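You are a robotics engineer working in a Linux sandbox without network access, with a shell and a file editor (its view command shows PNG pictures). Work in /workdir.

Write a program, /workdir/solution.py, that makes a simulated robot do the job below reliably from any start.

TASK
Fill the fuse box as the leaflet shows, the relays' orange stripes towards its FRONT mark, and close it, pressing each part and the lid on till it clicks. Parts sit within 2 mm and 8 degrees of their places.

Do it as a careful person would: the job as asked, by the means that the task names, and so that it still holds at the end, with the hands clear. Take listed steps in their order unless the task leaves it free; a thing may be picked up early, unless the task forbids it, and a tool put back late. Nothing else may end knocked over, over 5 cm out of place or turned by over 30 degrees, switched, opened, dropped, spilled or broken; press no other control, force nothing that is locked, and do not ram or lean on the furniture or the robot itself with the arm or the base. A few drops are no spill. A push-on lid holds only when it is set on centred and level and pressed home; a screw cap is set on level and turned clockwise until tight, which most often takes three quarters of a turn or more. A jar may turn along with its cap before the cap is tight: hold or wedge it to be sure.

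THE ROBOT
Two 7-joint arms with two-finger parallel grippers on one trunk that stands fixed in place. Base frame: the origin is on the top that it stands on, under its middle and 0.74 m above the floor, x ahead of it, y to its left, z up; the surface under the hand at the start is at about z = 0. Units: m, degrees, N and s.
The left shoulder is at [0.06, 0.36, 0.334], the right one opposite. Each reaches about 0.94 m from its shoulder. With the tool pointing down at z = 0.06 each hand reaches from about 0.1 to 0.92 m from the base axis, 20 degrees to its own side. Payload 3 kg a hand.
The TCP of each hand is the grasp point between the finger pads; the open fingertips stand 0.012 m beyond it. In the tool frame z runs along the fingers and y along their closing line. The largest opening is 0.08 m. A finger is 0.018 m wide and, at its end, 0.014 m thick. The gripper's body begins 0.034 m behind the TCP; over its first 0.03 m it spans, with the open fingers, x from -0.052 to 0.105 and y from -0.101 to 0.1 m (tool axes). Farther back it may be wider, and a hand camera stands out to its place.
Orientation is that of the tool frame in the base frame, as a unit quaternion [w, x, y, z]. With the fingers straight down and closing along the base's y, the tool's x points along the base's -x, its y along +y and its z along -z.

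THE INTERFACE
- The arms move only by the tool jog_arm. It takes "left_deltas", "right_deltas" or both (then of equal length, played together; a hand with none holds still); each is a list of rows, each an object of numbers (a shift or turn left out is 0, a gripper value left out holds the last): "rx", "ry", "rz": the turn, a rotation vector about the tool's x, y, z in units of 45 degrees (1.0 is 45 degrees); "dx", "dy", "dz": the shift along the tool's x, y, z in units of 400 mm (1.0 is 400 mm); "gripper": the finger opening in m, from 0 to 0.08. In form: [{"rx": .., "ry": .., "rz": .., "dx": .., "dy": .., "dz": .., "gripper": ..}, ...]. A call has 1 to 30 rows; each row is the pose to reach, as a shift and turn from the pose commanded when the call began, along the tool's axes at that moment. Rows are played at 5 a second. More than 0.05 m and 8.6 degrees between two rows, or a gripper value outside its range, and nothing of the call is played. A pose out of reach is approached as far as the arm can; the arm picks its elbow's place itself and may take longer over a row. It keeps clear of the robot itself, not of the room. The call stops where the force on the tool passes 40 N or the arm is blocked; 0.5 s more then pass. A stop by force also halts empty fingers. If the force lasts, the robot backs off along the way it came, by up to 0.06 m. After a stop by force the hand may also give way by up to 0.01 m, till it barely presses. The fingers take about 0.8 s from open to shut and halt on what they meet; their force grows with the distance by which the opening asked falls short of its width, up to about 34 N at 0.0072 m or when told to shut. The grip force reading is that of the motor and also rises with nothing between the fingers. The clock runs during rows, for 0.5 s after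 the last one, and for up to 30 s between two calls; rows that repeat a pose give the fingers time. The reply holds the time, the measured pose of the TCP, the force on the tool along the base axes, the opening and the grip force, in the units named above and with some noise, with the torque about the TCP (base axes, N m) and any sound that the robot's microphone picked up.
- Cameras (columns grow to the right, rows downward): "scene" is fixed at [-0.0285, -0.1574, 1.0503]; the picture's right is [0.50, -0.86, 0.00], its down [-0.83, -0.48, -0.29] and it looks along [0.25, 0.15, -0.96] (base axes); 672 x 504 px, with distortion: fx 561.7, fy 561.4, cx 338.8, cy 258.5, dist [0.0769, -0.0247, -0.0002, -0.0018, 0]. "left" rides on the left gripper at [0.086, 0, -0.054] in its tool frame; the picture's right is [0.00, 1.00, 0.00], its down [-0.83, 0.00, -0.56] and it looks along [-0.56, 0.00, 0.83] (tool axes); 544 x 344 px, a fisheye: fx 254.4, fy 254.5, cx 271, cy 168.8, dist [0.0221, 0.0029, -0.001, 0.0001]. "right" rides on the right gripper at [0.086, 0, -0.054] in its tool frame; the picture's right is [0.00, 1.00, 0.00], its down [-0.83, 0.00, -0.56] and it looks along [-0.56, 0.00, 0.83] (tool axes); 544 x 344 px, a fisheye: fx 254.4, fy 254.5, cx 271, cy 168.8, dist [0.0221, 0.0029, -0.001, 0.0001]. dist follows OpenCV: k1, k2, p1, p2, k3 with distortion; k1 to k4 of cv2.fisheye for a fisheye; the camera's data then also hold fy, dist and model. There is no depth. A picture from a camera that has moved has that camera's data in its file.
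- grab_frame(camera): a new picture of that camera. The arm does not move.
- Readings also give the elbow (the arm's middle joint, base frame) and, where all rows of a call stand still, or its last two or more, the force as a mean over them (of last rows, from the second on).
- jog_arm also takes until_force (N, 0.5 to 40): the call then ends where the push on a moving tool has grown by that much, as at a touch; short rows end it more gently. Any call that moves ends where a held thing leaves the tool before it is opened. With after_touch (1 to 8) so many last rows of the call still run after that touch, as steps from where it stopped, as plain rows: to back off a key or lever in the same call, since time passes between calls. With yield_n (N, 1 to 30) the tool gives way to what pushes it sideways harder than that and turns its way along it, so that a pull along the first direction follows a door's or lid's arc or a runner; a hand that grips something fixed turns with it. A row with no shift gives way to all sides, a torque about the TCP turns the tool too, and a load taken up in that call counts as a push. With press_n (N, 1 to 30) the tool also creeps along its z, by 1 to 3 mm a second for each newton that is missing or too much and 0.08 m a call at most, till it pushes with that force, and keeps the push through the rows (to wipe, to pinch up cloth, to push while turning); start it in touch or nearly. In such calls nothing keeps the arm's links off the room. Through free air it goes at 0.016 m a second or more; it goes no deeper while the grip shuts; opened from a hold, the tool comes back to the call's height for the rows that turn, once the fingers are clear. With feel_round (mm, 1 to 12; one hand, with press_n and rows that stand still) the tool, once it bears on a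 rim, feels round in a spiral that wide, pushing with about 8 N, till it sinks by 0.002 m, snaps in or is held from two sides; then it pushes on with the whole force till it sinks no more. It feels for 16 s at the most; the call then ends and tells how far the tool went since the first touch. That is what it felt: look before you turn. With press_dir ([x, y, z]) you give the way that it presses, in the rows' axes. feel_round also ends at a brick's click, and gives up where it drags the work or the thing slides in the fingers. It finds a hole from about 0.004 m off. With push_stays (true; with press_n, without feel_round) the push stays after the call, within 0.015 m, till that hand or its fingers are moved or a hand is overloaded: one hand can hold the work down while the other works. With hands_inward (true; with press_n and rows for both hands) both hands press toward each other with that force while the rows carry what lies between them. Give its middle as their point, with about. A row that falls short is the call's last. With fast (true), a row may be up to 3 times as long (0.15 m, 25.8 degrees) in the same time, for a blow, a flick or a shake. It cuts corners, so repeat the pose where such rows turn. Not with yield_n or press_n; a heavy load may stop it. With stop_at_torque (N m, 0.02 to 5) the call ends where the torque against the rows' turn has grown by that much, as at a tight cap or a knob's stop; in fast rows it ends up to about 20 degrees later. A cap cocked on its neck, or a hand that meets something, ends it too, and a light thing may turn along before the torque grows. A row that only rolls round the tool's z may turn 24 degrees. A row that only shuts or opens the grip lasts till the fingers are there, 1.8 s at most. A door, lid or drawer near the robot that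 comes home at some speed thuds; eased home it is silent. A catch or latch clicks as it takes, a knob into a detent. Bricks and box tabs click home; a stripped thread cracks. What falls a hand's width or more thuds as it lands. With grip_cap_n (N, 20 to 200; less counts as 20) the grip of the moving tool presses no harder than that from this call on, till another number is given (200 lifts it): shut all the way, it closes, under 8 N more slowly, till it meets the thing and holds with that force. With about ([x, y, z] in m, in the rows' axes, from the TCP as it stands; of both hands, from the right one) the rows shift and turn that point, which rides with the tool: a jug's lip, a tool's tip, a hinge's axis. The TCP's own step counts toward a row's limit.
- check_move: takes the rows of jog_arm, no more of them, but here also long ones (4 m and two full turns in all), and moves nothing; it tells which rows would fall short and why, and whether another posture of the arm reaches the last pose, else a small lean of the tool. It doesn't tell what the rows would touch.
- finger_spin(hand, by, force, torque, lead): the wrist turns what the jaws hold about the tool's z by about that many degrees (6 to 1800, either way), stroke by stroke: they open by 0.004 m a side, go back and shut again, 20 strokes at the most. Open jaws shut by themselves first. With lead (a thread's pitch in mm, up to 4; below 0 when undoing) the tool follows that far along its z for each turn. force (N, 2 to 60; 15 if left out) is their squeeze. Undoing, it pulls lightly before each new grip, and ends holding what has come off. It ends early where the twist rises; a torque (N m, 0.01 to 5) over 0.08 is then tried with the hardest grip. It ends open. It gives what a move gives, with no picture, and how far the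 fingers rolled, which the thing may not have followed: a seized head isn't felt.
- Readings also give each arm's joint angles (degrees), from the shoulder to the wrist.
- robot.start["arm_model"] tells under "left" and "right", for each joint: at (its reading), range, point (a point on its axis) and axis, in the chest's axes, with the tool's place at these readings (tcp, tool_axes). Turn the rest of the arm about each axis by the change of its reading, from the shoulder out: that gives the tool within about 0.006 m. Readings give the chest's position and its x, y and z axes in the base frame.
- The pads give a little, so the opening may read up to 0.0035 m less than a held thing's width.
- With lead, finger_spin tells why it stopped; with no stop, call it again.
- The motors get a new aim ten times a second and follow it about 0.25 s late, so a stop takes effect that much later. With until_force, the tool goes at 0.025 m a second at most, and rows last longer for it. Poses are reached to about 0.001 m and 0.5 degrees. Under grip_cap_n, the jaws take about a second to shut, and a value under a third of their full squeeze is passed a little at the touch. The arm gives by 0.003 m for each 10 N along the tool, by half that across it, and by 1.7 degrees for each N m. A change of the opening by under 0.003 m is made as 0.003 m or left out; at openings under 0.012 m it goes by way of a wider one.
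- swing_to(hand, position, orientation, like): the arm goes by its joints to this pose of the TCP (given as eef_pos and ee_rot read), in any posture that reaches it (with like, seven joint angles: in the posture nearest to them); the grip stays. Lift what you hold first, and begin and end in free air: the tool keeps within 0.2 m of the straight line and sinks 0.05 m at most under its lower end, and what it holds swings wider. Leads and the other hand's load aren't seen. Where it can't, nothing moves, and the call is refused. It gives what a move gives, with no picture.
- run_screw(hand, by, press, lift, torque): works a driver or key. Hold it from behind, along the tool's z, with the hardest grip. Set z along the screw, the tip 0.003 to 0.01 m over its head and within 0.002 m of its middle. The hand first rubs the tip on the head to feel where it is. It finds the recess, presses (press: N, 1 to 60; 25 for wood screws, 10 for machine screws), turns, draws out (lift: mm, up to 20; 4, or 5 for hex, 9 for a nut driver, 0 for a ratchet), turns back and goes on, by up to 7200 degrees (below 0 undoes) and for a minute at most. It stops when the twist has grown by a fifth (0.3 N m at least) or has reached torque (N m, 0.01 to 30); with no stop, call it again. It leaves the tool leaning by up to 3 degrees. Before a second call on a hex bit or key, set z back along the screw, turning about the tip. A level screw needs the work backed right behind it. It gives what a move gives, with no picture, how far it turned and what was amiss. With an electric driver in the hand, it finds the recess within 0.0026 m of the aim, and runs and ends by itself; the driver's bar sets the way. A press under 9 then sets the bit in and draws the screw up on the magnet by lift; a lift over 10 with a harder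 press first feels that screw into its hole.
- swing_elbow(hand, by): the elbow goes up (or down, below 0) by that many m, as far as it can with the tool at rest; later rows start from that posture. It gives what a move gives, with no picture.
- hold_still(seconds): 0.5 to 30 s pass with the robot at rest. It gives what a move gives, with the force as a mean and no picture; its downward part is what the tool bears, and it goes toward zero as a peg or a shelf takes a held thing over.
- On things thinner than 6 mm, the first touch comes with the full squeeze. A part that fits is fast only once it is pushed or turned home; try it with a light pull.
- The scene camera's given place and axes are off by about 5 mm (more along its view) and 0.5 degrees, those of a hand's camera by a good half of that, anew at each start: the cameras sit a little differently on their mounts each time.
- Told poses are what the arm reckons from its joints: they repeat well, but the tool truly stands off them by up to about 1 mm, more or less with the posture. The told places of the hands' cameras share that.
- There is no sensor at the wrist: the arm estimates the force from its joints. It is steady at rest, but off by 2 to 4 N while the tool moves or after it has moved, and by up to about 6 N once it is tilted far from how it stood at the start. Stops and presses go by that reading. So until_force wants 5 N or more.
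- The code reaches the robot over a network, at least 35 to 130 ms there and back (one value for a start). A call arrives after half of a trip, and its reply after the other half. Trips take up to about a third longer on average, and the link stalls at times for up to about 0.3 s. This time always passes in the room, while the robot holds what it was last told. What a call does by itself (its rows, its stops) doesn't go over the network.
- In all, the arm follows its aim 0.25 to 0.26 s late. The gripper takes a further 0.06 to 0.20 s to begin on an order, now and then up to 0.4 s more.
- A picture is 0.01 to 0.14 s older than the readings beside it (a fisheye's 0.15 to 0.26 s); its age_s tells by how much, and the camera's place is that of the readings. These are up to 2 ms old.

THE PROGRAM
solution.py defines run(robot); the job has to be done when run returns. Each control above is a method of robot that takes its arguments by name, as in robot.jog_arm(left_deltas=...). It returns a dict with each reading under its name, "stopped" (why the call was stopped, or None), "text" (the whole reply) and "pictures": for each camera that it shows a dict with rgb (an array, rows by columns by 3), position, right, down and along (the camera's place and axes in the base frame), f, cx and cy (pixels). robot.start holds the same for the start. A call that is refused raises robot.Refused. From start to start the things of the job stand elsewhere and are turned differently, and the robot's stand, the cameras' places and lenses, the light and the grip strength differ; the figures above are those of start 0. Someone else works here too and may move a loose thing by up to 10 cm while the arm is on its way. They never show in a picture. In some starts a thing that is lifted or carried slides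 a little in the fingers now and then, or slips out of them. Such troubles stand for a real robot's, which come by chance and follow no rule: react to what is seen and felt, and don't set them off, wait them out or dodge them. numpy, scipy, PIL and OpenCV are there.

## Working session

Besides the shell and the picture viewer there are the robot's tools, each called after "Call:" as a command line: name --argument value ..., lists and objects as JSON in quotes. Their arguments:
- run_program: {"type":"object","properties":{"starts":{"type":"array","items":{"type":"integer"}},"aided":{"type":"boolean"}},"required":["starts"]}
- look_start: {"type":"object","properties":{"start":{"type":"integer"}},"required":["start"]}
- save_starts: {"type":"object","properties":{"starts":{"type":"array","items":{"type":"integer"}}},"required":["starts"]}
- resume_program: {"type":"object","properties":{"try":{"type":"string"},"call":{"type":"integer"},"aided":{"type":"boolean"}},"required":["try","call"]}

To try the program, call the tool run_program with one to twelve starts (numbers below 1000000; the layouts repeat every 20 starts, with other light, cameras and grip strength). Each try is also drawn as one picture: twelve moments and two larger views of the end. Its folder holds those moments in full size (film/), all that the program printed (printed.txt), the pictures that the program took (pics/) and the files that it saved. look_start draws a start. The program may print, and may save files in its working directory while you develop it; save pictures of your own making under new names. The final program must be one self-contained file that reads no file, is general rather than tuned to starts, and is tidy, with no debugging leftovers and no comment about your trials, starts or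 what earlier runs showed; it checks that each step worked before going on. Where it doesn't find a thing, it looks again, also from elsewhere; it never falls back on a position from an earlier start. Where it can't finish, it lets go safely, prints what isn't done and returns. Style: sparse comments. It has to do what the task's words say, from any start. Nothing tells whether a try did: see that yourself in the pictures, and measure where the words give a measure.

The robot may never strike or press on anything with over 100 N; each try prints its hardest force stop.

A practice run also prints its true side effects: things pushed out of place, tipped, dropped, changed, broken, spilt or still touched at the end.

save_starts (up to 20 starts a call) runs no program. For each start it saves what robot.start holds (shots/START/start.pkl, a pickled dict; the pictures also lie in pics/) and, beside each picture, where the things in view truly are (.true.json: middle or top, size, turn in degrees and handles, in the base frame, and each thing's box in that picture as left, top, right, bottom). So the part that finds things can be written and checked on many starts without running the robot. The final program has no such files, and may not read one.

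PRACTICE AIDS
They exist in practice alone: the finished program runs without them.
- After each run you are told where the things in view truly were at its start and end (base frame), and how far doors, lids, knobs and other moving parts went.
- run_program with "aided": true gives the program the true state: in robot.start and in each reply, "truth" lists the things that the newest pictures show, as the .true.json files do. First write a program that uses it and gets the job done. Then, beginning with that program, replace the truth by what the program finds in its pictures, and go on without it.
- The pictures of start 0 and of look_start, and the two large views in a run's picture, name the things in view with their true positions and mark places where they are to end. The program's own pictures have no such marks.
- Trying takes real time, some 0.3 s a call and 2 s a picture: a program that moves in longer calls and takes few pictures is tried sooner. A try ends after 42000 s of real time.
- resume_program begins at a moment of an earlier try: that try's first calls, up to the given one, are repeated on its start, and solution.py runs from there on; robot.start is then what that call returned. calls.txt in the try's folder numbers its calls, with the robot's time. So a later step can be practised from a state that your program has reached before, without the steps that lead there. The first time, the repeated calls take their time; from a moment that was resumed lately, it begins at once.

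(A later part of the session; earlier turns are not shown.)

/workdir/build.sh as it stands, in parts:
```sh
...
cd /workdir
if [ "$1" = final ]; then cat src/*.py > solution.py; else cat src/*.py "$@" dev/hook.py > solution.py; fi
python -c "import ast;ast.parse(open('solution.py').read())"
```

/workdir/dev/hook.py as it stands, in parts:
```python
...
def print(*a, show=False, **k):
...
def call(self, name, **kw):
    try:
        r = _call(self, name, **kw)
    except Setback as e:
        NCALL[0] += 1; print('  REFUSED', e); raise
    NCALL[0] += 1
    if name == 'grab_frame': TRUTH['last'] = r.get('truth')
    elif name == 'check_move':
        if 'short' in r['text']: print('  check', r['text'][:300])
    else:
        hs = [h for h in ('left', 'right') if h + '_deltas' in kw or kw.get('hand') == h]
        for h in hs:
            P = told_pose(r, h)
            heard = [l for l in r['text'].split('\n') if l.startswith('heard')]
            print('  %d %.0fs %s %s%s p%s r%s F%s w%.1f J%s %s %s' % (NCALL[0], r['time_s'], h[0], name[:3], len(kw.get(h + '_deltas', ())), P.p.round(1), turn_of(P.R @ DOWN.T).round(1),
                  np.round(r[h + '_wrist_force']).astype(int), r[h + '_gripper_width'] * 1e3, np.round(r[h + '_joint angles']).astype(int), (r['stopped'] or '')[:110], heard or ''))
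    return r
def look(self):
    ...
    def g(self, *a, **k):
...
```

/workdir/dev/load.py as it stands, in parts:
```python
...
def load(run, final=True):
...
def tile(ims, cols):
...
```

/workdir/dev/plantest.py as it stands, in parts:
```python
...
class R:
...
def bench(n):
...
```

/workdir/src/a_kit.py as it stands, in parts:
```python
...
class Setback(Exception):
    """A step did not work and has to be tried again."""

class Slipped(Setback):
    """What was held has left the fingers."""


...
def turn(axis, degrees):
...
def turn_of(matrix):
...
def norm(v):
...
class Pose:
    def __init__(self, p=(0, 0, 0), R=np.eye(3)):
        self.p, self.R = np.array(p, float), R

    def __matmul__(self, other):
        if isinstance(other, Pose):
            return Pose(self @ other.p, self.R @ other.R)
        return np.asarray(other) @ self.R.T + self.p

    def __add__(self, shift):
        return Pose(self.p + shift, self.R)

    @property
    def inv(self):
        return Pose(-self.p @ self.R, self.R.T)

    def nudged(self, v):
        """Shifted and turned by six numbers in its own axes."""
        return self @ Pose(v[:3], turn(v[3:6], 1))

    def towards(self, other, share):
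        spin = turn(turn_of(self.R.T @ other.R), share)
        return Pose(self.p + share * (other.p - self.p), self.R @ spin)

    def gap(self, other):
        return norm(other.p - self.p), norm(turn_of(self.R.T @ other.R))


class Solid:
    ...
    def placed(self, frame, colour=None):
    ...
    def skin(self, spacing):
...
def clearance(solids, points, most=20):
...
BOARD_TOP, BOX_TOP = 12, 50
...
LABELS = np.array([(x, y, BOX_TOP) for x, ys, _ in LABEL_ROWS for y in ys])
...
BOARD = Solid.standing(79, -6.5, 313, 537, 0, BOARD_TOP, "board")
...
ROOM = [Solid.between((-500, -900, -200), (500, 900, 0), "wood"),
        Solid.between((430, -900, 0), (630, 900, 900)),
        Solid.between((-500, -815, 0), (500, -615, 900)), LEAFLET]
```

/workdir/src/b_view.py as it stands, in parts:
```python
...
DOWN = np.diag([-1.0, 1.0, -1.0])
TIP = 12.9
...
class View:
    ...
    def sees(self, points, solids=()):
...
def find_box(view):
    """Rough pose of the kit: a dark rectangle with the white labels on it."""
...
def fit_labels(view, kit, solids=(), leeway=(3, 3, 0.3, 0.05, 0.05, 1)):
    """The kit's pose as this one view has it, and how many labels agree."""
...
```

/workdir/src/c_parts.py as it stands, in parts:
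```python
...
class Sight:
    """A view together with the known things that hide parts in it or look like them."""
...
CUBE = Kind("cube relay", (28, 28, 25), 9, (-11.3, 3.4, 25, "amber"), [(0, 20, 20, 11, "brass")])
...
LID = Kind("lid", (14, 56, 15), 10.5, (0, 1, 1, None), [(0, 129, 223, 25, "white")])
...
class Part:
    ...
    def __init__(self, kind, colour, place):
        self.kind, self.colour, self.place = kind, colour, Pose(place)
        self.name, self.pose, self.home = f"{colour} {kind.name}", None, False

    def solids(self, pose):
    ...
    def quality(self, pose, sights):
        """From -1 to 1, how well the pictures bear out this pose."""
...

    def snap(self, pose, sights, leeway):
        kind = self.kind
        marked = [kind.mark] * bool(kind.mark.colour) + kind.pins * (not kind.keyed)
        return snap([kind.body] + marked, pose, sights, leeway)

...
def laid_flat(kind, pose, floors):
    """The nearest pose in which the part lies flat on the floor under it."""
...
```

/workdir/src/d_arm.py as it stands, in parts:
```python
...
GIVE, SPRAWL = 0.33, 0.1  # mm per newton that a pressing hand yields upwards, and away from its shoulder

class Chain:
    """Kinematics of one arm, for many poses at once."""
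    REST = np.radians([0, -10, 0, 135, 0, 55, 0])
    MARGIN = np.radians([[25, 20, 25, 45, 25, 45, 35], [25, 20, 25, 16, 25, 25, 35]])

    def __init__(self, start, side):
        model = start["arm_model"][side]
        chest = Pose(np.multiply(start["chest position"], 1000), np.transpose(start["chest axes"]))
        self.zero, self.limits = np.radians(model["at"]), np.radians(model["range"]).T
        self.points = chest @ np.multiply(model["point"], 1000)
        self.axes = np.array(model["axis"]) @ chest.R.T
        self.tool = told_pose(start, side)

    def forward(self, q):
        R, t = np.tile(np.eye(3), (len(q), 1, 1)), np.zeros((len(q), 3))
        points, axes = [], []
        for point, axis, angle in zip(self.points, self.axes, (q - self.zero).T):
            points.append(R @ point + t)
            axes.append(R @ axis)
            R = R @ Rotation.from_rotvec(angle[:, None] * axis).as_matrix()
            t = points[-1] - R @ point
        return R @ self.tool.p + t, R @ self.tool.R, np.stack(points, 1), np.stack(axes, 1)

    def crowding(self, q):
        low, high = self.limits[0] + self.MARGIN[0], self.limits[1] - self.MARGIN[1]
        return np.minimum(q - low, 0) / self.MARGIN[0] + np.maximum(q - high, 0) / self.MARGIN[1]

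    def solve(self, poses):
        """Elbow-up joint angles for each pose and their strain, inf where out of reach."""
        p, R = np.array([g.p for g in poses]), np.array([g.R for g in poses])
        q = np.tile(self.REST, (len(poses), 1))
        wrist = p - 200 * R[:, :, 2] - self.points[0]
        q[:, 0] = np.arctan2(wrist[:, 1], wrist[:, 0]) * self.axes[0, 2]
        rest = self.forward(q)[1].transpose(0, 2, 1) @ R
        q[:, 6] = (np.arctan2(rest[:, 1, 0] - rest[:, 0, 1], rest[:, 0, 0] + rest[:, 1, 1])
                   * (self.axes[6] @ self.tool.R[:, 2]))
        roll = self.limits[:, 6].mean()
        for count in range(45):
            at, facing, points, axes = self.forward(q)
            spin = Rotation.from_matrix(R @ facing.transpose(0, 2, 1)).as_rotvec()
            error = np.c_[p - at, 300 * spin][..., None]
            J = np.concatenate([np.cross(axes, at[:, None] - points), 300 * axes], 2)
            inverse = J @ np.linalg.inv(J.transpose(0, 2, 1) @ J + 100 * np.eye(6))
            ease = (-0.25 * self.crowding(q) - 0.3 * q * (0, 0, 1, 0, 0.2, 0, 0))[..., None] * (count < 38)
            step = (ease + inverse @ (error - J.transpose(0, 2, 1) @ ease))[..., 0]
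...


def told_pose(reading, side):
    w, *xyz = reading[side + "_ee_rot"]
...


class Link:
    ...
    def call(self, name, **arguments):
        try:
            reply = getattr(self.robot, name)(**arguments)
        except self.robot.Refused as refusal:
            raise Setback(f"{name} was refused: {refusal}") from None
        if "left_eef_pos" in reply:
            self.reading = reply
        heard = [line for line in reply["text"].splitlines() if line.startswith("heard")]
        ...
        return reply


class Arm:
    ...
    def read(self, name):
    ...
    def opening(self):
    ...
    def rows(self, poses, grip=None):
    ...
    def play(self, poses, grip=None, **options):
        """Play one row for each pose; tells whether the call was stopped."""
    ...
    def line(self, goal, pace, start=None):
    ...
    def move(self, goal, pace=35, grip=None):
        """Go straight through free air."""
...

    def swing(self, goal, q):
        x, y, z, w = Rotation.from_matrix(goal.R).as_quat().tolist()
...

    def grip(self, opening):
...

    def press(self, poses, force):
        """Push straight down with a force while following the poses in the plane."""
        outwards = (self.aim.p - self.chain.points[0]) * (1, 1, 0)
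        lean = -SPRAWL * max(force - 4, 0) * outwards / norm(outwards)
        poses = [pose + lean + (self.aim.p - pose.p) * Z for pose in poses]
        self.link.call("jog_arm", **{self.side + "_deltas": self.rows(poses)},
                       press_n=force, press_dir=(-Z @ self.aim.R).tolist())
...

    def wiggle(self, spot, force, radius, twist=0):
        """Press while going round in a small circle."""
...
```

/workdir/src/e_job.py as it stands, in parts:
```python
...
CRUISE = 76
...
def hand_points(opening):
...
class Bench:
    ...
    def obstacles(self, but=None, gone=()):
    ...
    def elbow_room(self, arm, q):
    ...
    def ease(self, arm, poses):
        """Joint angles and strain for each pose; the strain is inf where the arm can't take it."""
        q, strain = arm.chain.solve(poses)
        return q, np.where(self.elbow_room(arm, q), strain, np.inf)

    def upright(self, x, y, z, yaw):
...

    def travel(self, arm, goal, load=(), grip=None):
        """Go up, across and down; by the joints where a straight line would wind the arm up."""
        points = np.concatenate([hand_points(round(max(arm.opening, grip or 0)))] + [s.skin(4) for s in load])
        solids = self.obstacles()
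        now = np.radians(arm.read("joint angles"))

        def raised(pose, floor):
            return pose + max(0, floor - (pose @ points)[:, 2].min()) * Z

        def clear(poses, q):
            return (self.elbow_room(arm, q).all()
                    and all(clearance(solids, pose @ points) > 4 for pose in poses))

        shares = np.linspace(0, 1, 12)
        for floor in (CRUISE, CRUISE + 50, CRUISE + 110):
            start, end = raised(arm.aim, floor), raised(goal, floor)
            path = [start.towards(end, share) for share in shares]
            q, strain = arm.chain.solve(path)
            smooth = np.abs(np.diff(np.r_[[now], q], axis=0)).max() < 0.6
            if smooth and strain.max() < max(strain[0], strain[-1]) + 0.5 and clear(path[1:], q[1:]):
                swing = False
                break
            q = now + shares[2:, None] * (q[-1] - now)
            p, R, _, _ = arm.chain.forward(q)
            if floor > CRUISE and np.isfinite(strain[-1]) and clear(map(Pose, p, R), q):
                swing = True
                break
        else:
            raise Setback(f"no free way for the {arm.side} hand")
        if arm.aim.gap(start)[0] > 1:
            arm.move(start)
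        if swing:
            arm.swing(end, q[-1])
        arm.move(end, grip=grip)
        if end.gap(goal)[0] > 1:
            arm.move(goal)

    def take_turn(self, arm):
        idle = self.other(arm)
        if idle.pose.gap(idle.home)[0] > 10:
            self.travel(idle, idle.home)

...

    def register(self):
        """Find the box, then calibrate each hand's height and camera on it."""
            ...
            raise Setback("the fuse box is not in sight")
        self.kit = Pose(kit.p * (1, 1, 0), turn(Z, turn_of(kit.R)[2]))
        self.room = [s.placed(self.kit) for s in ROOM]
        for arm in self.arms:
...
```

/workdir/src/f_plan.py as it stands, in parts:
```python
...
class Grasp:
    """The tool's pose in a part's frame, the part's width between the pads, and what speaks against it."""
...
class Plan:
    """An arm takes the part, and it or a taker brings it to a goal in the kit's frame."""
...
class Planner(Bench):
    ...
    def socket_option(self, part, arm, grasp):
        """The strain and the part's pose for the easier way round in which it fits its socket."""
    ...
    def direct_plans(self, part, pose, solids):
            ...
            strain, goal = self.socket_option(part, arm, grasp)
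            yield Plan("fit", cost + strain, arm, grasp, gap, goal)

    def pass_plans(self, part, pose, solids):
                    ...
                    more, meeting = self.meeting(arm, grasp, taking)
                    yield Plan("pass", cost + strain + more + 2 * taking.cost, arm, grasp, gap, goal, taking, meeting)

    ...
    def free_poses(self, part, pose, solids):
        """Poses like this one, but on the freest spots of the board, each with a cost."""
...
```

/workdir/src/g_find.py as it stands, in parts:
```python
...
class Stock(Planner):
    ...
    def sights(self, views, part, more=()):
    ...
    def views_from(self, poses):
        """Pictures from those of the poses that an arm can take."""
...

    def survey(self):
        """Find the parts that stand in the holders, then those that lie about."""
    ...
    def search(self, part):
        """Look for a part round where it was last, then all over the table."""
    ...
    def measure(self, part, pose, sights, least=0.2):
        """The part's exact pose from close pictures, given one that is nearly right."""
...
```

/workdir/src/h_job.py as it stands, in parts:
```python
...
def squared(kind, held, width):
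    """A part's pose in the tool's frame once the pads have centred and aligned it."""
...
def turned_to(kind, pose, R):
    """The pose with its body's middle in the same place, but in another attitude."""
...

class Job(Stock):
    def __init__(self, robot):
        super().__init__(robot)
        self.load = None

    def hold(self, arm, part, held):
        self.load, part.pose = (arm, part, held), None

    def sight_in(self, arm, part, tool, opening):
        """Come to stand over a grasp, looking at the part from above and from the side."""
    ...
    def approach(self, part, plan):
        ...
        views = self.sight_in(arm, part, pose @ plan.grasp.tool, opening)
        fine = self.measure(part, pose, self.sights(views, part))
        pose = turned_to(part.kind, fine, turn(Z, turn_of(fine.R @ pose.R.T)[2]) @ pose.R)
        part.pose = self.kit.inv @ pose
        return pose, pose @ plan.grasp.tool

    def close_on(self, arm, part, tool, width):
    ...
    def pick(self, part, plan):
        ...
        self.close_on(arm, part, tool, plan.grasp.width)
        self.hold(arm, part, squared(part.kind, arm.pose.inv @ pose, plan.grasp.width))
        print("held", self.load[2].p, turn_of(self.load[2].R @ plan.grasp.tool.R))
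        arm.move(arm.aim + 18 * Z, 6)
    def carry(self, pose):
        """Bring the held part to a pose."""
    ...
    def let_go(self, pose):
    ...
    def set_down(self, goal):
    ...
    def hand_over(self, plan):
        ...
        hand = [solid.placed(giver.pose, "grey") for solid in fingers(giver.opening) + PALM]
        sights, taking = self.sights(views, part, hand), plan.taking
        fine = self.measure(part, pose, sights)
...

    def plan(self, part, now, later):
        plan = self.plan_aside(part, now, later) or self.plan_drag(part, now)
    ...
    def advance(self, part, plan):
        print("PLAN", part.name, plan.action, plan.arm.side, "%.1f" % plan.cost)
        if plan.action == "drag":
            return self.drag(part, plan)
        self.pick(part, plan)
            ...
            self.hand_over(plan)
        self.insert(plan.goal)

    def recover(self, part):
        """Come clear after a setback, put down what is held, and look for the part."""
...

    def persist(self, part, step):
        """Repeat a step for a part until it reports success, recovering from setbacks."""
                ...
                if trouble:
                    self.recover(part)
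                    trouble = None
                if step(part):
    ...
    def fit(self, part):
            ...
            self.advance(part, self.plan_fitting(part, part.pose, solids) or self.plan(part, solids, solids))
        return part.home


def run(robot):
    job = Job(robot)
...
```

Call:
run_program --starts '[102]' --aided true

```text
start 102: the program ran to its end; ended at 43 s after 28 calls; force stops 0; side effects: none; picture: runs/022_start102/film.png
truly, at the start (base frame, m): black cube relay middle [0.247, 0.275, 0.031], turned -90.0 degrees; grey cube relay middle [0.317, 0.275, 0.031], turned -90.0 degrees; black cube relay middle [0.177, 0.275, 0.031], turned -90.0 degrees; blue micro relay middle [0.317, 0.208, 0.031], turned -90.0 degrees; white micro relay middle [0.177, 0.208, 0.031], turned -90.0 degrees; blue micro relay middle [0.247, 0.208, 0.031], turned -90.0 degrees; green cartridge fuse middle [0.382, -0.142, 0.023], turned -90.0 degrees; pink cartridge fuse middle [0.313, -0.109, 0.018], turned -3.0 degrees; yellow cartridge fuse middle [0.382, -0.188, 0.023], turned -90.0 degrees; blue cartridge fuse middle [0.332, -0.21, 0.023], turned -90.0 degrees; red cartridge fuse middle [0.332, -0.165, 0.023], turned -90.0 degrees; red blade fuse middle [0.271, -0.132, 0.015], turned 136.0 degrees; blue blade fuse middle [0.177, -0.184, 0.023], turned -90.0 degrees; orange blade fuse middle [0.252, -0.22, 0.023], turned -90.0 degrees; yellow blade fuse middle [0.177, -0.112, 0.023], turned -90.0 degrees; red blade fuse middle [0.177, -0.22, 0.023], turned -90.0 degrees
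truly, at the end (base frame, m): black cube relay middle [0.247, 0.275, 0.031], turned -90.0 degrees; grey cube relay middle [0.317, 0.275, 0.031], turned -90.0 degrees; black cube relay middle [0.177, 0.275, 0.031], turned -90.0 degrees; blue micro relay middle [0.317, 0.208, 0.031], turned -90.0 degrees; white micro relay middle [0.177, 0.208, 0.031], turned -90.0 degrees; blue micro relay middle [0.247, 0.208, 0.031], turned -90.0 degrees; green cartridge fuse middle [0.382, -0.142, 0.023], turned -90.0 degrees; pink cartridge fuse middle [0.313, -0.109, 0.018], turned -3.0 degrees; yellow cartridge fuse middle [0.382, -0.188, 0.023], turned -90.0 degrees; blue cartridge fuse middle [0.332, -0.21, 0.023], turned -90.0 degrees; red cartridge fuse middle [0.332, -0.165, 0.023], turned -90.0 degrees; red blade fuse middle [0.271, -0.132, 0.015], turned 136.0 degrees; blue blade fuse middle [0.177, -0.184, 0.023], turned -90.0 degrees; orange blade fuse middle [0.252, -0.22, 0.023], turned -90.0 degrees; yellow blade fuse middle [0.177, -0.112, 0.023], turned -90.0 degrees; red blade fuse middle [0.177, -0.22, 0.023], turned -90.0 degrees
Traceback (most recent call last):
  File "solution.py", line 1621, in run
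    try: _run(robot)
  File "solution.py", line 1530, in run
    arm.move(Pose((330, 135, 110), turn(Z, yaw) @ DOWN))
  File "solution.py", line 794, in move
    raise Setback(f"the {self.side} hand fell short")
<run_path>.Setback: the left hand fell short

real 31 cpu 0 views 0
```

```bash
cd /workdir && sed 's/  */ /g; s/\[ /[/g' runs/022_start102/log.txt | cut -c1-330 | head -50
```

```text
 1 2s r jog6 p[522.6 -186.4 400.5] r[0. -0.1 -0.1] F[2 0 1] w79.9 J[15 -12 5 122 1 70 20] 
 2 5s r jog11 p[430. -359.8 520. ] r[0. -0.1 -0.1] F[1 2 1] w79.9 J[8 -33 -6 123 -3 90 4] 
 3 6s l jog6 p[480.6 268. 400. ] r[0. 0. 0.] F[1 -1 2] w79.9 J[6 -23 6 132 2 71 10] 
 4 9s l jog9 p[430.3 360.2 520.1] r[0. 0. 0.] F[-1 0 2] w79.9 J[2 -33 -2 123 -1 90 1] 
 5 13s l jog16 p[400. 134.7 200.3] r[0. 0. 0.] F[0 0 1] w79.9 J[12 -12 23 153 8 38 28] 
 6 15s l jog8 p[329.7 135.3 110.3] r[0. 0. 0.] F[1 -1 3] w79.9 J[14 -4 28 165 6 19 36] 
250 80 every row is in reach
 8 17s l jog7 p[250. 79.7 105.3] r[0. 0. 0.] F[1 -1 2] w79.9 J[22 -5 36 167 10 17 49] 
200 80 every row is in reach
 10 19s l jog6 p[199.7 80.1 105. ] r[0. 0. 0.] F[1 0 2] w79.9 J[30 -9 39 171 20 17 50] 
167 80 every row is in reach
 12 20s l jog2 p[167.3 80.4 105.3] r[0. 0. 0.] F[0 0 0] w79.9 J[36 -12 41 173 26 18 52] 
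167 107 every row is in reach
 14 21s l jog2 p[167.1 107.2 105.6] r[0. 0. 0.] F[0 0 2] w79.9 J[16 -26 71 174 60 28 28] 
 check left hand would fall short: row 1 (row 1: joint 4 at its end (1 is at the shoulder); short by 0.009 m and 0.0 degrees; another posture of the arm reaches the last pose)
167 135 left hand would fall short: row 1 (row 1: joint 4 at its end (1 is at the shoulder); short by 0.009 m and 0.0 degrees; another posture of the arm reaches the last pose)
 16 23s l jog2 p[167.4 125.7 104.8] r[0. 0. 0.] F[0 -1 2] w79.9 J[8 -74 92 174 90 74 15] 
 17 23s l jog2 p[167.4 127.1 104.7] r[0. 0. 0.] F[0 1 2] w79.9 J[8 -74 92 174 90 74 15] 
the left hand fell short
 check left hand would fall short: row 1, 2 (row 1: joint 4 at its end (1 is at the shoulder); short by 0.035 m and 0.0 degrees; another posture of the arm reaches the last pose)
140 150 left hand would fall short: row 1, 2 (row 1: joint 4 at its end (1 is at the shoulder); short by 0.035 m and 0.0 degrees; another posture of the arm reaches the last pose)
 19 24s l jog3 p[166.4 127.2 104.6] r[0. 0.1 0. ] F[1 1 1] w79.9 J[9 -74 92 174 90 74 15] 
 20 25s l jog2 p[165.7 126.4 104.8] r[0.6 0. 0. ] F[2 1 2] w79.9 J[9 -74 92 174 90 74 15] 
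the left hand fell short
250 135 every row is in reach
 22 27s l jog7 p[250.4 135.3 104.3] r[0. 0.2 -0.1] F[0 1 1] w79.9 J[-16 -76 93 167 90 75 -3] 
 23 30s l jog10 p[401. 135.2 198.8] r[0. 0.2 -0.1] F[-2 0 1] w79.9 J[-47 -62 80 147 66 72 -13] 
 24 34s l jog16 p[431.2 361.5 517.7] r[0. 0.1 -0.1] F[1 -1 0] w79.9 J[-63 -48 38 121 28 99 -30] 
 25 35s l jog2 p[430.1 360. 520. ] r[0. 0.1 -0.1] F[1 0 2] w79.9 J[-62 -48 38 121 28 99 -30] 
 26 39s l jog17 p[400.4 133.7 201.1] r[-0.1 0.4 90.2] F[1 0 2] w79.9 J[-42 -46 78 149 56 59 84] 
 27 42s l jog17 p[367.8 133.9 159.8] r[-0.3 0.1 131.8] F[0 0 3] w79.9 J[-42 -66 85 153 74 71 119] 
 28 43s l jog11 p[367.9 133.8 159.9] r[-0.1 0.3 131.7] F[0 0 3] w79.9 J[-42 -66 85 153 74 71 119] 
Traceback (most recent call last):
 File "solution.py", line 1621, in run
 try: _run(robot)
 File "solution.py", line 1530, in run
 arm.move(Pose((330, 135, 110), turn(Z, yaw) @ DOWN))
 File "solution.py", line 794, in move
 raise Setback(f"the {self.side} hand fell short")
<run_path>.Setback: the left hand fell short

real 31 cpu 0 views 0
```

```bash
cd /workdir && cat > /tmp/ik.py <<'E'
exec(open('/workdir/dev/plantest.py').read().split("if __name__")[0])
b=bench(2); arm=b.arms[1]; C=arm.chain
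from scipy.optimize import minimize
def sol(P,q5):
    best=None
    for q3 in (-60,0,60):
      for q7 in (-120,0,90):
        q0=np.radians([50-q3*0.8,10,q3,150,q5,10,q7])
        def res(v):
            q=np.r_[v[:4],np.radians(q5),v[4:]][None]; p,R,_,_=C.forward(q)
            return np.r_[p[0]-P.p,5*turn_of(R[0]@P.R.T)]
        lo,hi=np.delete(C.limits,4,1)
        r=least_squares(res,np.delete(q0,4),bounds=(lo,hi),max_nfev=60)
        if r.cost<0.01:
            q=np.r_[r.x[:4],np.radians(q5),r.x[4:]]; s=(C.crowding(q[None])**2).sum()
            if best is None or s<best[0]: best=(s,q)
    return best
for y in (134.5,80.5):
  for q5 in (-160,-140,-120,-100,60,80,100,120,140,160):
    r=sol(Pose((167.5,y,72),DOWN),q5)
    if r: pts=C.forward(r[1][None])[2][0]; print(y,q5,'%.2f'%r[0],np.degrees(r[1]).round(),'elbow',pts[3].round(),'wrist',pts[4].round())
E
python /tmp/ik.py
```

```text
134.5 -160 1.12 [  84.   13.  -25.  152. -160.  -17. -140.] elbow [111. 219. 624.] wrist [235.  78. 279.]
134.5 -140 0.46 [ -78.  -16.  132.  155. -140.  -19. -164.] elbow [ 92. 211. 623.] wrist [252. 110. 279.]
134.5 -120 0.74 [ 118.   22.  -67.  159. -120.  -23. -186.] elbow [ 60. 195. 616.] wrist [255. 144. 279.]
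134.5 -100 1.81 [ -57.   75.   78.  174. -100.   74.  116.] elbow [295. 577. 398.] wrist [206. 214. 279.]
134.5 120 0.62 [ 11.  22.  67. 159. 120. -23. -45.] elbow [189. 257. 616.] wrist [105.  72. 279.]
134.5 140 0.46 [ 27.  16.  48. 155. 140. -19. -67.] elbow [156. 242. 623.] wrist [133.  54. 279.]
134.5 160 1.12 [ 45.  13.  25. 152. 160. -17. -91.] elbow [138. 232. 624.] wrist [169.  47. 279.]
80.5 -160 1.25 [  86.   19.  -23.  143. -160.  -21. -134.] elbow [103. 189. 609.] wrist [229.  17. 279.]
80.5 -140 0.63 [ -77.  -22.  136.  145. -140.  -24. -156.] elbow [ 76. 179. 606.] wrist [248.  45. 279.]
80.5 -120 0.87 [ 119.   29.  -62.  149. -120.  -30. -177.] elbow [ 33. 161. 591.] wrist [255.  75. 279.]
80.5 60 0.39 [-17. -15. 103. 168.  60.  17.  27.] elbow [-11. 254. 635.] wrist [ 89. 121. 279.]
80.5 120 0.87 [ 19.  29.  62. 149. 120. -30. -46.] elbow [214. 230. 591.] wrist [106.  18. 279.]
80.5 140 0.63 [ 34.  22.  44. 145. 140. -24. -66.] elbow [170. 215. 606.] wrist [132.   0. 279.]
80.5 160 1.25 [ 51.  19.  23. 143. 160. -21. -88.] elbow [143. 205. 609.] wrist [165.  -7. 279.]
```

```bash
cd /workdir && python - <<'E'
import re
p='src/d_arm.py'; s=open(p).read()
a=s.index('class Chain:'); b=s.index('def told_pose')
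s=s[:a]+'''class Chain:
    """Kinematics of one arm, for many poses at once."""
    MARGIN = np.radians([[25, 20, 25, 45, 25, 45, 35], [25, 20, 25, 16, 25, 25, 35]])

    def __init__(self, start, side):
        model = start["arm_model"][side]
        chest = Pose(np.multiply(start["chest position"], 1000), np.transpose(start["chest axes"]))
        self.zero, self.limits = np.radians(model["at"]), np.radians(model["range"]).T
        self.points = chest @ np.multiply(model["point"], 1000)
        self.axes = np.array(model["axis"]) @ chest.R.T
        self.tool = told_pose(start, side)
        out = np.sign(self.points[0, 1])
        self.plain = np.radians([0, -10, 0, 135, 0, 55, 0])
        self.tucked = np.radians([40 * out, 16, -48 * out, 155, -140 * out, -19, 0])

    def forward(self, q):
        R, t = np.tile(np.eye(3), (len(q), 1, 1)), np.zeros((len(q), 3))
        points, axes = [], []
        for point, axis, angle in zip(self.points, self.axes, (q - self.zero).T):
            points.append(R @ point + t)
            axes.append(R @ axis)
            R = R @ Rotation.from_rotvec(angle[:, None] * axis).as_matrix()
            t = points[-1] - R @ point
        return R @ self.tool.p + t, R @ self.tool.R, np.stack(points, 1), np.stack(axes, 1)

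    def crowding(self, q):
        low, high = self.limits[0] + self.MARGIN[0], self.limits[1] - self.MARGIN[1]
        return np.minimum(q - low, 0) / self.MARGIN[0] + np.maximum(q - high, 0) / self.MARGIN[1]

    def solve(self, poses, posture):
        """Joint angles near a posture for each pose and their strain, inf where out of reach."""
        p, R = np.array([g.p for g in poses]), np.array([g.R for g in poses])
        q = np.tile(posture, (len(poses), 1))
        wrist = p - 200 * R[:, :, 2] - self.points[0]
        q[:, 0] += np.arctan2(wrist[:, 1], wrist[:, 0]) * self.axes[0, 2]
        rest = self.forward(q)[1].transpose(0, 2, 1) @ R
        q[:, 6] = (np.arctan2(rest[:, 1, 0] - rest[:, 0, 1], rest[:, 0, 0] + rest[:, 1, 1])
                   * (self.axes[6] @ self.tool.R[:, 2]))
        roll = self.limits[:, 6].mean()
        for count in range(45):
            at, facing, points, axes = self.forward(q)
            spin = Rotation.from_matrix(R @ facing.transpose(0, 2, 1)).as_rotvec()
            error = np.c_[p - at, 300 * spin][..., None]
            J = np.concatenate([np.cross(axes, at[:, None] - points), 300 * axes], 2)
            inverse = J @ np.linalg.inv(J.transpose(0, 2, 1) @ J + 100 * np.eye(6))
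            ease = -0.25 * self.crowding(q) - (q - posture) * (0, 0, 0.3, 0, 0.06, 0, 0)
            ease = ease[..., None] * (count < 38)
            step = (ease + inverse @ (error - J.transpose(0, 2, 1) @ ease))[..., 0]
            q += step / np.maximum(np.abs(step).max(1, keepdims=True) / 0.35, 1)
            q[:, :6] = np.clip(q[:, :6], *self.limits[:, :6])
            q[:, 6] = (q[:, 6] - roll + np.pi) % (2 * np.pi) + roll - np.pi
        crowding = np.abs(self.crowding(q))
        strain = (crowding ** 2).sum(1) + 0.3 * (q - posture)[:, 2] ** 2 + 1.1 * (posture is self.tucked)
        return q, np.where((norm(error[..., 0]) < 1) & (crowding.max(1) < 0.8), strain, np.inf)

    def solve_any(self, poses):
        """As solve; close to the shoulder the wrist may be turned round to tuck the hand in."""
        q, strain = self.solve(poses, self.plain)
        close = [i for i, pose in enumerate(poses)
                 if strain[i] > 2 and norm((pose.p - self.points[0])[:2]) < 340 and pose.R[2, 2] < -0.95]
        if close:
            q[close], strain[close] = self.solve([poses[i] for i in close], self.tucked)
        return q, strain


'''+s[b:]
s=s.replace('''    def swing(self, goal, q):''','''    def reaches(self, poses):
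        reply = self.link.call("check_move", **{self.side + "_deltas": self.rows(poses)})
        return "fall short" not in reply["text"]

    def swing(self, goal, q):''')
s=s.replace('''    def press(self, poses, force):
        """Push straight down with a force while following the poses in the plane."""
        outwards = (self.aim.p - self.chain.points[0]) * (1, 1, 0)
        lean = -SPRAWL * max(force - 4, 0) * outwards / norm(outwards)
        poses = [pose + lean + (self.aim.p - pose.p) * Z for pose in poses]
''','''    def braced(self, pose, force):
        """What to aim at in the plane so that the hand stays over the pose while it pushes."""
        outwards = (self.aim.p - self.chain.points[0]) * (1, 1, 0)
        return pose + -SPRAWL * max(force - 4, 0) * outwards / norm(outwards) + (self.aim.p - pose.p) * Z

    def shove(self, pose, force):
        """Push harder than a press can, by aiming as deep as the arm gives under that force."""
        goal = self.braced(pose, force) + (self.pose.p - self.aim.p - GIVE * force) * Z
        self.play(self.line(goal, 1) + [goal] * 2)

    def press(self, poses, force):
        """Push straight down with a force while following the poses in the plane."""
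        poses = [self.braced(pose, force) for pose in poses]
''')
open(p,'w').write(s)

p='src/e_job.py'; s=open(p).read()
s=s.replace("q, strain = arm.chain.solve(poses)\n        return q, np.where(self.elbow_room(arm, q), strain, np.inf)","q, strain = arm.chain.solve_any(poses)\n        return q, np.where(self.elbow_room(arm, q), strain, np.inf)")
a=s.index('    def travel('); b=s.index('    def take_turn(')
s=s[:a]+'''    def travel(self, arm, goal, load=(), grip=None):
        """Go up, across and down; by the joints where a straight line would wind the arm up."""
        points = np.concatenate([hand_points(round(max(arm.opening, grip or 0)))] + [s.skin(4) for s in load])
        solids, chain, shares = self.obstacles(), arm.chain, np.linspace(0, 1, 15)
        posture = chain.tucked if abs(chain.solve_any([goal])[0][0, 4] - chain.tucked[4]) < 0.6 else chain.plain

        def raised(pose, floor):
            return pose + max(0, floor - (pose @ points)[:, 2].min()) * Z

        def clear(poses, q):
            return self.elbow_room(arm, q).all() and all(clearance(solids, pose @ points) > 4 for pose in poses)

        def straight(floor, long_way):
            start, end = raised(arm.aim, floor), raised(goal, floor)
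            spin = turn_of(start.R.T @ end.R)
            spin -= long_way * 360 * spin / max(norm(spin), 1)
            path = [Pose(start.towards(end, share).p, start.R @ turn(spin, share)) for share in shares]
            q, strain = chain.solve(path, posture)
            if (np.abs(q[0] - arm.joints).max() < 1 and np.abs(np.diff(q, axis=0)).max() < 0.6
                    and strain[1:].max() < max(strain[0], strain[-1]) + 0.5
                    and clear(path[1:], q[1:]) and arm.reaches(path)):
                for pose in path[::7 if long_way else 14]:
                    arm.go(pose, grip if pose is not path[0] else None)
                return True

        def by_joints(ahead):
            start, end = (raised(pose, CRUISE + 50 + ahead / 2) + ahead * (pose.p[0] < 350) * X
                          for pose in (arm.aim, goal))
            (q,), (strain,) = chain.solve([end], posture)
            if np.isfinite(strain) and clearance(solids, start @ points) > 4 and arm.reaches([start]):
                arm.go(start)
                path = arm.joints + shares[1:, None] * (q - arm.joints)
                if clear(map(Pose, *chain.forward(path)[:2]), path):
                    with suppress(self.link.robot.Refused):
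                        arm.swing(end, q)
                        return True

        arm.go(raised(arm.aim, CRUISE))
        if not (any(straight(CRUISE + more, long_way) for more in (0, 50) for long_way in (False, True))
                or any(map(by_joints, (0, 50, 100)))):
            raise Setback(f"no free way for the {arm.side} hand")
        arm.go(raised(goal, CRUISE), grip)
        arm.go(goal)

'''+s[b:]
open(p,'w').write(s)

p='src/d_arm.py'; s=open(p).read()
s=s.replace('''        try:
            reply = getattr(self.robot, name)(**arguments)
        except self.robot.Refused as refusal:
            raise Setback(f"{name} was refused: {refusal}") from None
''','''        try:
            reply = getattr(self.robot, name)(**arguments)
        except self.robot.Refused as refusal:
            raise Refusal(f"{name} was refused: {refusal}") from None
''')
s=s.replace('''    @property
    def force(self):''','''    @property
    def joints(self):
        return np.radians(self.read("joint angles"))

    @property
    def force(self):''')
s=s.replace('''    def reaches(self, poses):''','''    def go(self, goal, grip=None):
        """Move unless the hand is there already."""
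        if max(self.aim.gap(goal)) > 0.5 or grip is not None and abs(grip - self.opening) > 2:
            self.move(goal, grip=grip)

    def reaches(self, poses):''')
open(p,'w').write(s)
p='src/e_job.py'; s=open(p).read()
s=s.replace("suppress(self.link.robot.Refused)","suppress(Refusal)")
open(p,'w').write(s)
p='src/a_kit.py'; s=open(p).read()
s=s.replace('''class Slipped(''','''class Refusal(Setback):
    """The robot would not carry out a call."""


class Slipped(''')
open(p,'w').write(s)
E
cat > dev/plantest.py <<'E'
exec(open('/workdir/dev/load.py').read())
A=pickle.load(open('dev/layouts_all.pkl','rb')); A.update(pickle.load(open('dev/layouts.pkl','rb')))
class R:
    Refused=Exception
def bench(n):
    r=[k for k in A if int(k.split('start')[1])%20==n][0]
    robot=R(); robot.start=pickle.load(open('shots/%d/start.pkl'%n,'rb'))
    b=Job(robot); kit,ps=A[r]; b.kit=Pose(*kit); b.room=[s.placed(b.kit) for s in ROOM]
    for p,P in zip(b.parts,ps):
        p.pose=Pose(*P)
        if p.pose.R[2,2]<0.9:
            p.pose=laid_flat(p.kind,p.pose,[BOARD])
    b.parts[-1].pose=Pose((155,0,52))
    return b
def desc(b,p,pl):
    if not pl: return 'NONE'
    t=b.kit@p.pose@pl.grasp.tool
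    s='%s %.1f %s op%d/%d gc%.2f yaw%d tilt%d tip%.1f'%(pl.action,pl.cost,pl.arm.side[0],pl.grasp.opening(pl.gap),pl.grasp.width,pl.grasp.cost,np.degrees(np.arctan2(-t.R[1,0],-t.R[0,0])),np.degrees(np.arccos(-t.R[2,2]-1e-9)),(t@np.array([[9,0,TIP],[-9,0,TIP]]))[:,2].min())
    if pl.action in('aside','drag'): s+=' %s'%(((pl.goal@p.kind.body.pose.p)-(pl.action=='drag')*(p.pose@p.kind.body.pose.p)).round())
    if pl.taking: s+=' w%d'%pl.taking.width
    return s
if __name__=='__main__':
  for n in map(int,sys.argv[1:]):
    b=bench(n); out=[]; T=[time.time()]
    def advance(p,pl):
        if pl.action!='fit' or pl.cost>2.5: print(n,p.name[:12],desc(b,p,pl),'%.0fs'%(time.time()-T[0]))
        else: out.append('%s%.1f'%(pl.arm.side[0],pl.cost))
        p.pose=pl.goal; p.home=pl.action in('fit','pass'); T[0]=time.time()
    b.advance=advance
    for step in (b.make_room,b.fit):
        for p in b.parts:
            try:
                for _ in range(4):
                    if step(p): break
                else: print(n,p.name,'LOOPS')
            except Setback as e: print(n,'FAIL',e); p.pose=p.place; p.home=True
    print(n,' '.join(out))
E
time python dev/plantest.py 2
```

```text
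2 red blade fu drag 0.0 l op12/0 gc0.00 yaw-149 tilt0 tip17.0 [16.  0.  0.] 22s
2 black cube r aside 1.8 r op36/28 gc0.33 yaw-179 tilt0 tip26.5 [200. 235.  36.] 37s
2 pink cartrid pass 2.3 l op22/14 gc0.56 yaw-93 tilt0 tip19.0 w12 4s
2 red blade fu fit 2.5 l op13/5 gc0.38 yaw-179 tilt0 tip26.5 0s
2 red blade fu aside 5.8 l op24/19 gc0.84 yaw133 tilt0 tip12.8 [200. 235.  14.] 9s
2 red blade fu pass 3.6 l op27/19 gc1.27 yaw-166 tilt0 tip12.8 w5 0s
2 r0.9 r0.9 r0.9 r0.9 r0.9 r1.0 r1.0 r1.0 l1.0 l1.0 r2.5 r2.5 l1.4 l1.0 l1.0 l1.0 r0.8
real	1m26.968s
user	1m26.960s
sys	0m0.052s
```

```bash
cd /workdir && python - <<'E'
p='src/h_job.py'; s=open(p).read()
s=s.replace('''class Job(Stock):
    def __init__(self, robot):
        super().__init__(robot)
        self.load = None

    def hold(self, arm, part, held):
        self.load, part.pose = (arm, part, held), None
''','''class Job(Stock):
    def __init__(self, robot):
        super().__init__(robot)
        self.load = None

    def hold(self, arm, part, pose, width):
        self.load, part.pose = (arm, part, squared(part.kind, arm.pose.inv @ pose, width)), None
        arm.look()
''')
s=s.replace('''        self.hold(arm, part, squared(part.kind, arm.pose.inv @ pose, plan.grasp.width))
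''','''        self.hold(arm, part, pose, plan.grasp.width)
''')
a=s.index('        sights, taking = self.sights(views, part, hand)'); b=s.index('    def plan(self, part')
s=s[:a]+'''        sights = self.sights(views, part, hand)
        fine = self.measure(part, pose, sights)
        pose = fine if pose.gap(fine)[1] > 4 else turned_to(part.kind, fine, pose.R)
        self.close_on(taker, part, pose @ plan.taking.tool, plan.taking.width)
        giver.grip(plan.grasp.opening(3))
        self.hold(taker, part, part.right_way_round(pose, sights), plan.taking.width)
        giver.move(giver.aim @ Pose(-15 * Z), 8)
        giver.move(giver.aim @ Pose(-110 * Z))
        self.take_turn(taker)

    def line_up(self):
        """Bring the held part over its socket; gives its goal and the kit as this hand sees it from there."""
        arm, part, held = self.load
        strain, goal = self.socket_option(part, arm, Grasp(held.inv, arm.opening + 1))
        if strain > 3:
            raise Setback(f"the {part.name} does not go in the way it is held")
        self.carry(self.kit @ goal + (part.depth + 6) * Z)
        view, things = arm.look(), self.obstacles()
        hiding = things + part.solids(view.tool @ held)[:1 if part.kind is LID else 3]
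        kit, count = fit_labels(view, self.kit, hiding)
        sight = Sight(view, things)
        seen = view.tool.inv @ part.snap(view.tool @ held, [sight], (0.4, 0.4, 0.4, 1, 1, 1))
        print("insert", part.name, arm.side, "labels", count, view.sees(self.kit @ LABELS, hiding).sum(), kit.p - self.kit.p, turn_of(kit.R @ self.kit.R.T), "seen", seen.p - held.p, turn_of(seen.R @ held.R.T), "q%.2f" % part.quality(view.tool @ seen, [sight]))
        if count == 0 and view.sees(self.kit @ LABELS, hiding).sum() > 5:
            raise Setback("the box is not where it was")
        if count > 5:
            self.follow(kit)
        return goal, kit

    def insert(self):
        """Set the held part into its socket, let go, and press it home with the fingertips."""
        arm, part, held = self.load
        goal, kit = self.line_up()
        home = kit @ goal @ held.inv
        arm.move(home + (part.depth + 2) * Z)
        clicks, log = self.link.clicks, []

        def over(pose, tag):
            log.append("%s%.1f%s" % (tag, (arm.pose.p - pose.p)[2], "*" * (self.link.clicks - clicks)))
            return (arm.pose.p - pose.p)[2]

        arm.press([home] * int(part.depth / 2.5 + 2), 7)
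        if part.kind is LID:
            for radius in (1.2, 1.8, 2.4, 3):
                if over(home, "l") < 2.5:
                    break
                arm.wiggle(home, 6, radius, 0.5)
        stuck = over(home, "a") - 1
        arm.press([home] * 6, 20)
        if over(home, "b") > max(stuck, 2):
            arm.wiggle(home, 14, 1.6)
            arm.press([home] * 4, 21)
        left = max(0, over(home, "w"))
        self.let_go(self.kit @ goal + left * Z)
        top = Pose(kit @ goal.p + TIP * Z, arm.aim.R)
        arm.grip(0)
        arm.move(top + (left + 2) * Z)
        arm.press([top] * 3, 10)
        over(top, "f")
        arm.press([top] * 6, 28)
        for radius in (0, 1.2, 2):
            if over(top, "t") < 1 and self.link.clicks > clicks:
                break
            if radius:
                arm.wiggle(top, 20, radius)
            arm.shove(top, 35)
        left = over(top, "e")
        part.home = self.link.clicks > clicks and left < 1.2
        part.pose = goal if part.home else goal + (left + 0.7) * Z
        print("RESULT", part.name, arm.side, *log, "HOME" if part.home else "FAILED")
        arm.move(top + 18 * Z)
        if not part.home:
            raise Setback(f"the {part.name} did not click home")

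'''+s[b:]
s=s.replace('''        self.insert(plan.goal)
''','''        self.insert()
''')
s=s.replace('''        print("PLAN", part.name, plan.action, plan.arm.side, "%.1f" % plan.cost)
''','''        print("PLAN", part.name, plan.action, plan.arm.side, "%.1f" % plan.cost)
        part.tried.append((plan.arm, plan.grasp))
''')
a=s.index('    def recover('); b=s.index('    def persist(')
s=s[:a]+'''    def come_clear(self):
        """Draw back after a setback and put down what is held."""
        for arm in self.arms:
            arm.aim = arm.pose
            if arm.pose.gap(arm.home)[0] > 10:
                with suppress(Setback):
                    arm.move(arm.aim @ Pose(-30 * Z), 8)
        if self.load:
            arm, part, held = self.load
            goals = [goal for goal, _ in self.free_poses(part, self.kit.inv @ arm.pose @ held, self.obstacles())]
            strain = self.strain(arm, [self.kit @ goal @ held.inv + 10 * Z for goal in goals], 40)
            self.set_down(goals[strain.round(1).argmin()])

'''+s[b:]
s=s.replace('''                    self.recover(part)
''','''                    self.come_clear()
                    self.check_box()
                    self.search(part)
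''')
a=s.index('def run(robot):')
s=s[:a]+'''    def withdraw(self):
        for arm in sorted(self.arms, key=lambda arm: arm.pose.p[2]):
            self.travel(arm, arm.home)


def run(robot):
    job = Job(robot)
    try:
        job.register()
        job.survey()
        for part in job.parts:
            job.persist(part, job.make_room)
        for part in job.parts:
            job.persist(part, job.fit)
    except Setback as setback:
        print(f"Stopped: {setback}. Not fitted:", ", ".join(part.name for part in job.parts if not part.home), show=True)
        with suppress(Setback):
            job.come_clear()
    with suppress(Setback):
        job.withdraw()
'''
s=s.replace("        return part.home\n\n\n    def withdraw","        return part.home\n\n    def withdraw")
open(p,'w').write(s)

p='src/c_parts.py'; s=open(p).read()
s=s.replace('''        self.name, self.pose, self.home = f"{colour} {kind.name}", None, False
''','''        self.name, self.depth = f"{colour} {kind.name}", BOX_TOP + kind.height - place[2]
        self.pose, self.home, self.tried = None, False, []
''')
s=s.replace('''    def snap(self, pose, sights, leeway):
        kind = self.kind
''','''    def right_way_round(self, pose, sights):
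        """The pose turned about its z so that the stripe is where the pictures show it."""
        yaws = range(0, 360, 90 if self.kind is CUBE else 180 if self.kind.keyed else 360)
        poses = [pose @ Pose(R=turn(Z, yaw)) for yaw in yaws]
        scores = [self.quality(turned, sights) + 0.02 * (turned is poses[0]) for turned in poses]
        if len(poses) > 1: print("stripe", np.array(scores))
        return poses[np.argmax(scores)]

    def snap(self, pose, sights, leeway):
        kind = self.kind
''')
open(p,'w').write(s)

p='src/h_job.py'; s=open(p).read()
s=s.replace('''        fine = self.measure(part, pose, self.sights(views, part))
        pose = turned_to(part.kind, fine, turn(Z, turn_of(fine.R @ pose.R.T)[2]) @ pose.R)
        part.pose = self.kit.inv @ pose
        return pose, pose @ plan.grasp.tool
''','''        sights = self.sights(views, part)
        fine = self.measure(part, pose, sights)
        pose = turned_to(part.kind, fine, turn(Z, turn_of(fine.R @ pose.R.T)[2]) @ pose.R)
        tool = pose @ plan.grasp.tool
        if pose.R[2, 2] > 0.95:
            pose = part.right_way_round(pose, sights)
        part.pose = self.kit.inv @ pose
        return pose, tool
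''')
open(p,'w').write(s)

p='src/f_plan.py'; s=open(p).read()
s=s.replace('''            yield Plan("fit", cost + strain, arm, grasp, gap, goal)''','''            yield Plan("fit", cost + strain + part.tried.count((arm, grasp)) / 2, arm, grasp, gap, goal)''')
s=s.replace('''                    yield Plan("pass", cost + strain + more + 2 * taking.cost, arm,''','''                    more += 2 * taking.cost + part.tried.count((arm, grasp)) / 2
                    yield Plan("pass", cost + strain + more, arm,''')
open(p,'w').write(s)

p='src/e_job.py'; s=open(p).read()
s=s.replace('''        self.kit = Pose(kit.p * (1, 1, 0), turn(Z, turn_of(kit.R)[2]))
        self.room =''','''        self.follow(kit)
        self.room =''')
s=s.replace('''    def register(self):''','''    def follow(self, kit):
        """Take on a newly seen pose of the kit if it differs by more than the arms err."""
        if not self.kit or norm((kit.p - self.kit.p)[:2]) > 2.2 or self.kit.gap(kit)[1] > 1:
            self.kit = Pose(kit.p * (1, 1, 0), turn(Z, turn_of(kit.R)[2]))

    def register(self):''')
open(p,'w').write(s)

p='src/g_find.py'; s=open(p).read()
s=s.replace('''    def survey(self):''','''    def check_box(self):
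        """Look at the box from above, and follow it if it has been moved."""
        for yaw in (0, 90, -90, 180):
            for view in self.views_from([self.upright(20, 0, 180, yaw)]):
                for guess in (self.kit, find_box(view)):
                    kit, count = fit_labels(view, guess, leeway=(8, 8, 1, 0.1, 0.1, 2))
                    print("box", count, kit.p - self.kit.p)
                    if count > 6:
                        return self.follow(kit)
        raise Setback("the fuse box is not in sight")

    def survey(self):''')
open(p,'w').write(s)
p='dev/hook.py'; s=open(p).read()
s=s.replace("print('  check', r['text'][:300])","print('  check', r['text'][:130])")
open(p,'w').write(s)
E
./build.sh && python dev/plantest.py 5
```

```text
5 r0.9 r0.9 r0.9 r0.9 r1.0 l1.0 r1.0 l1.0 l1.0 l1.0 l1.0 l1.6 l1.2 l1.1 l1.0 l1.0 l1.0 l1.0 l1.0 r0.8
```

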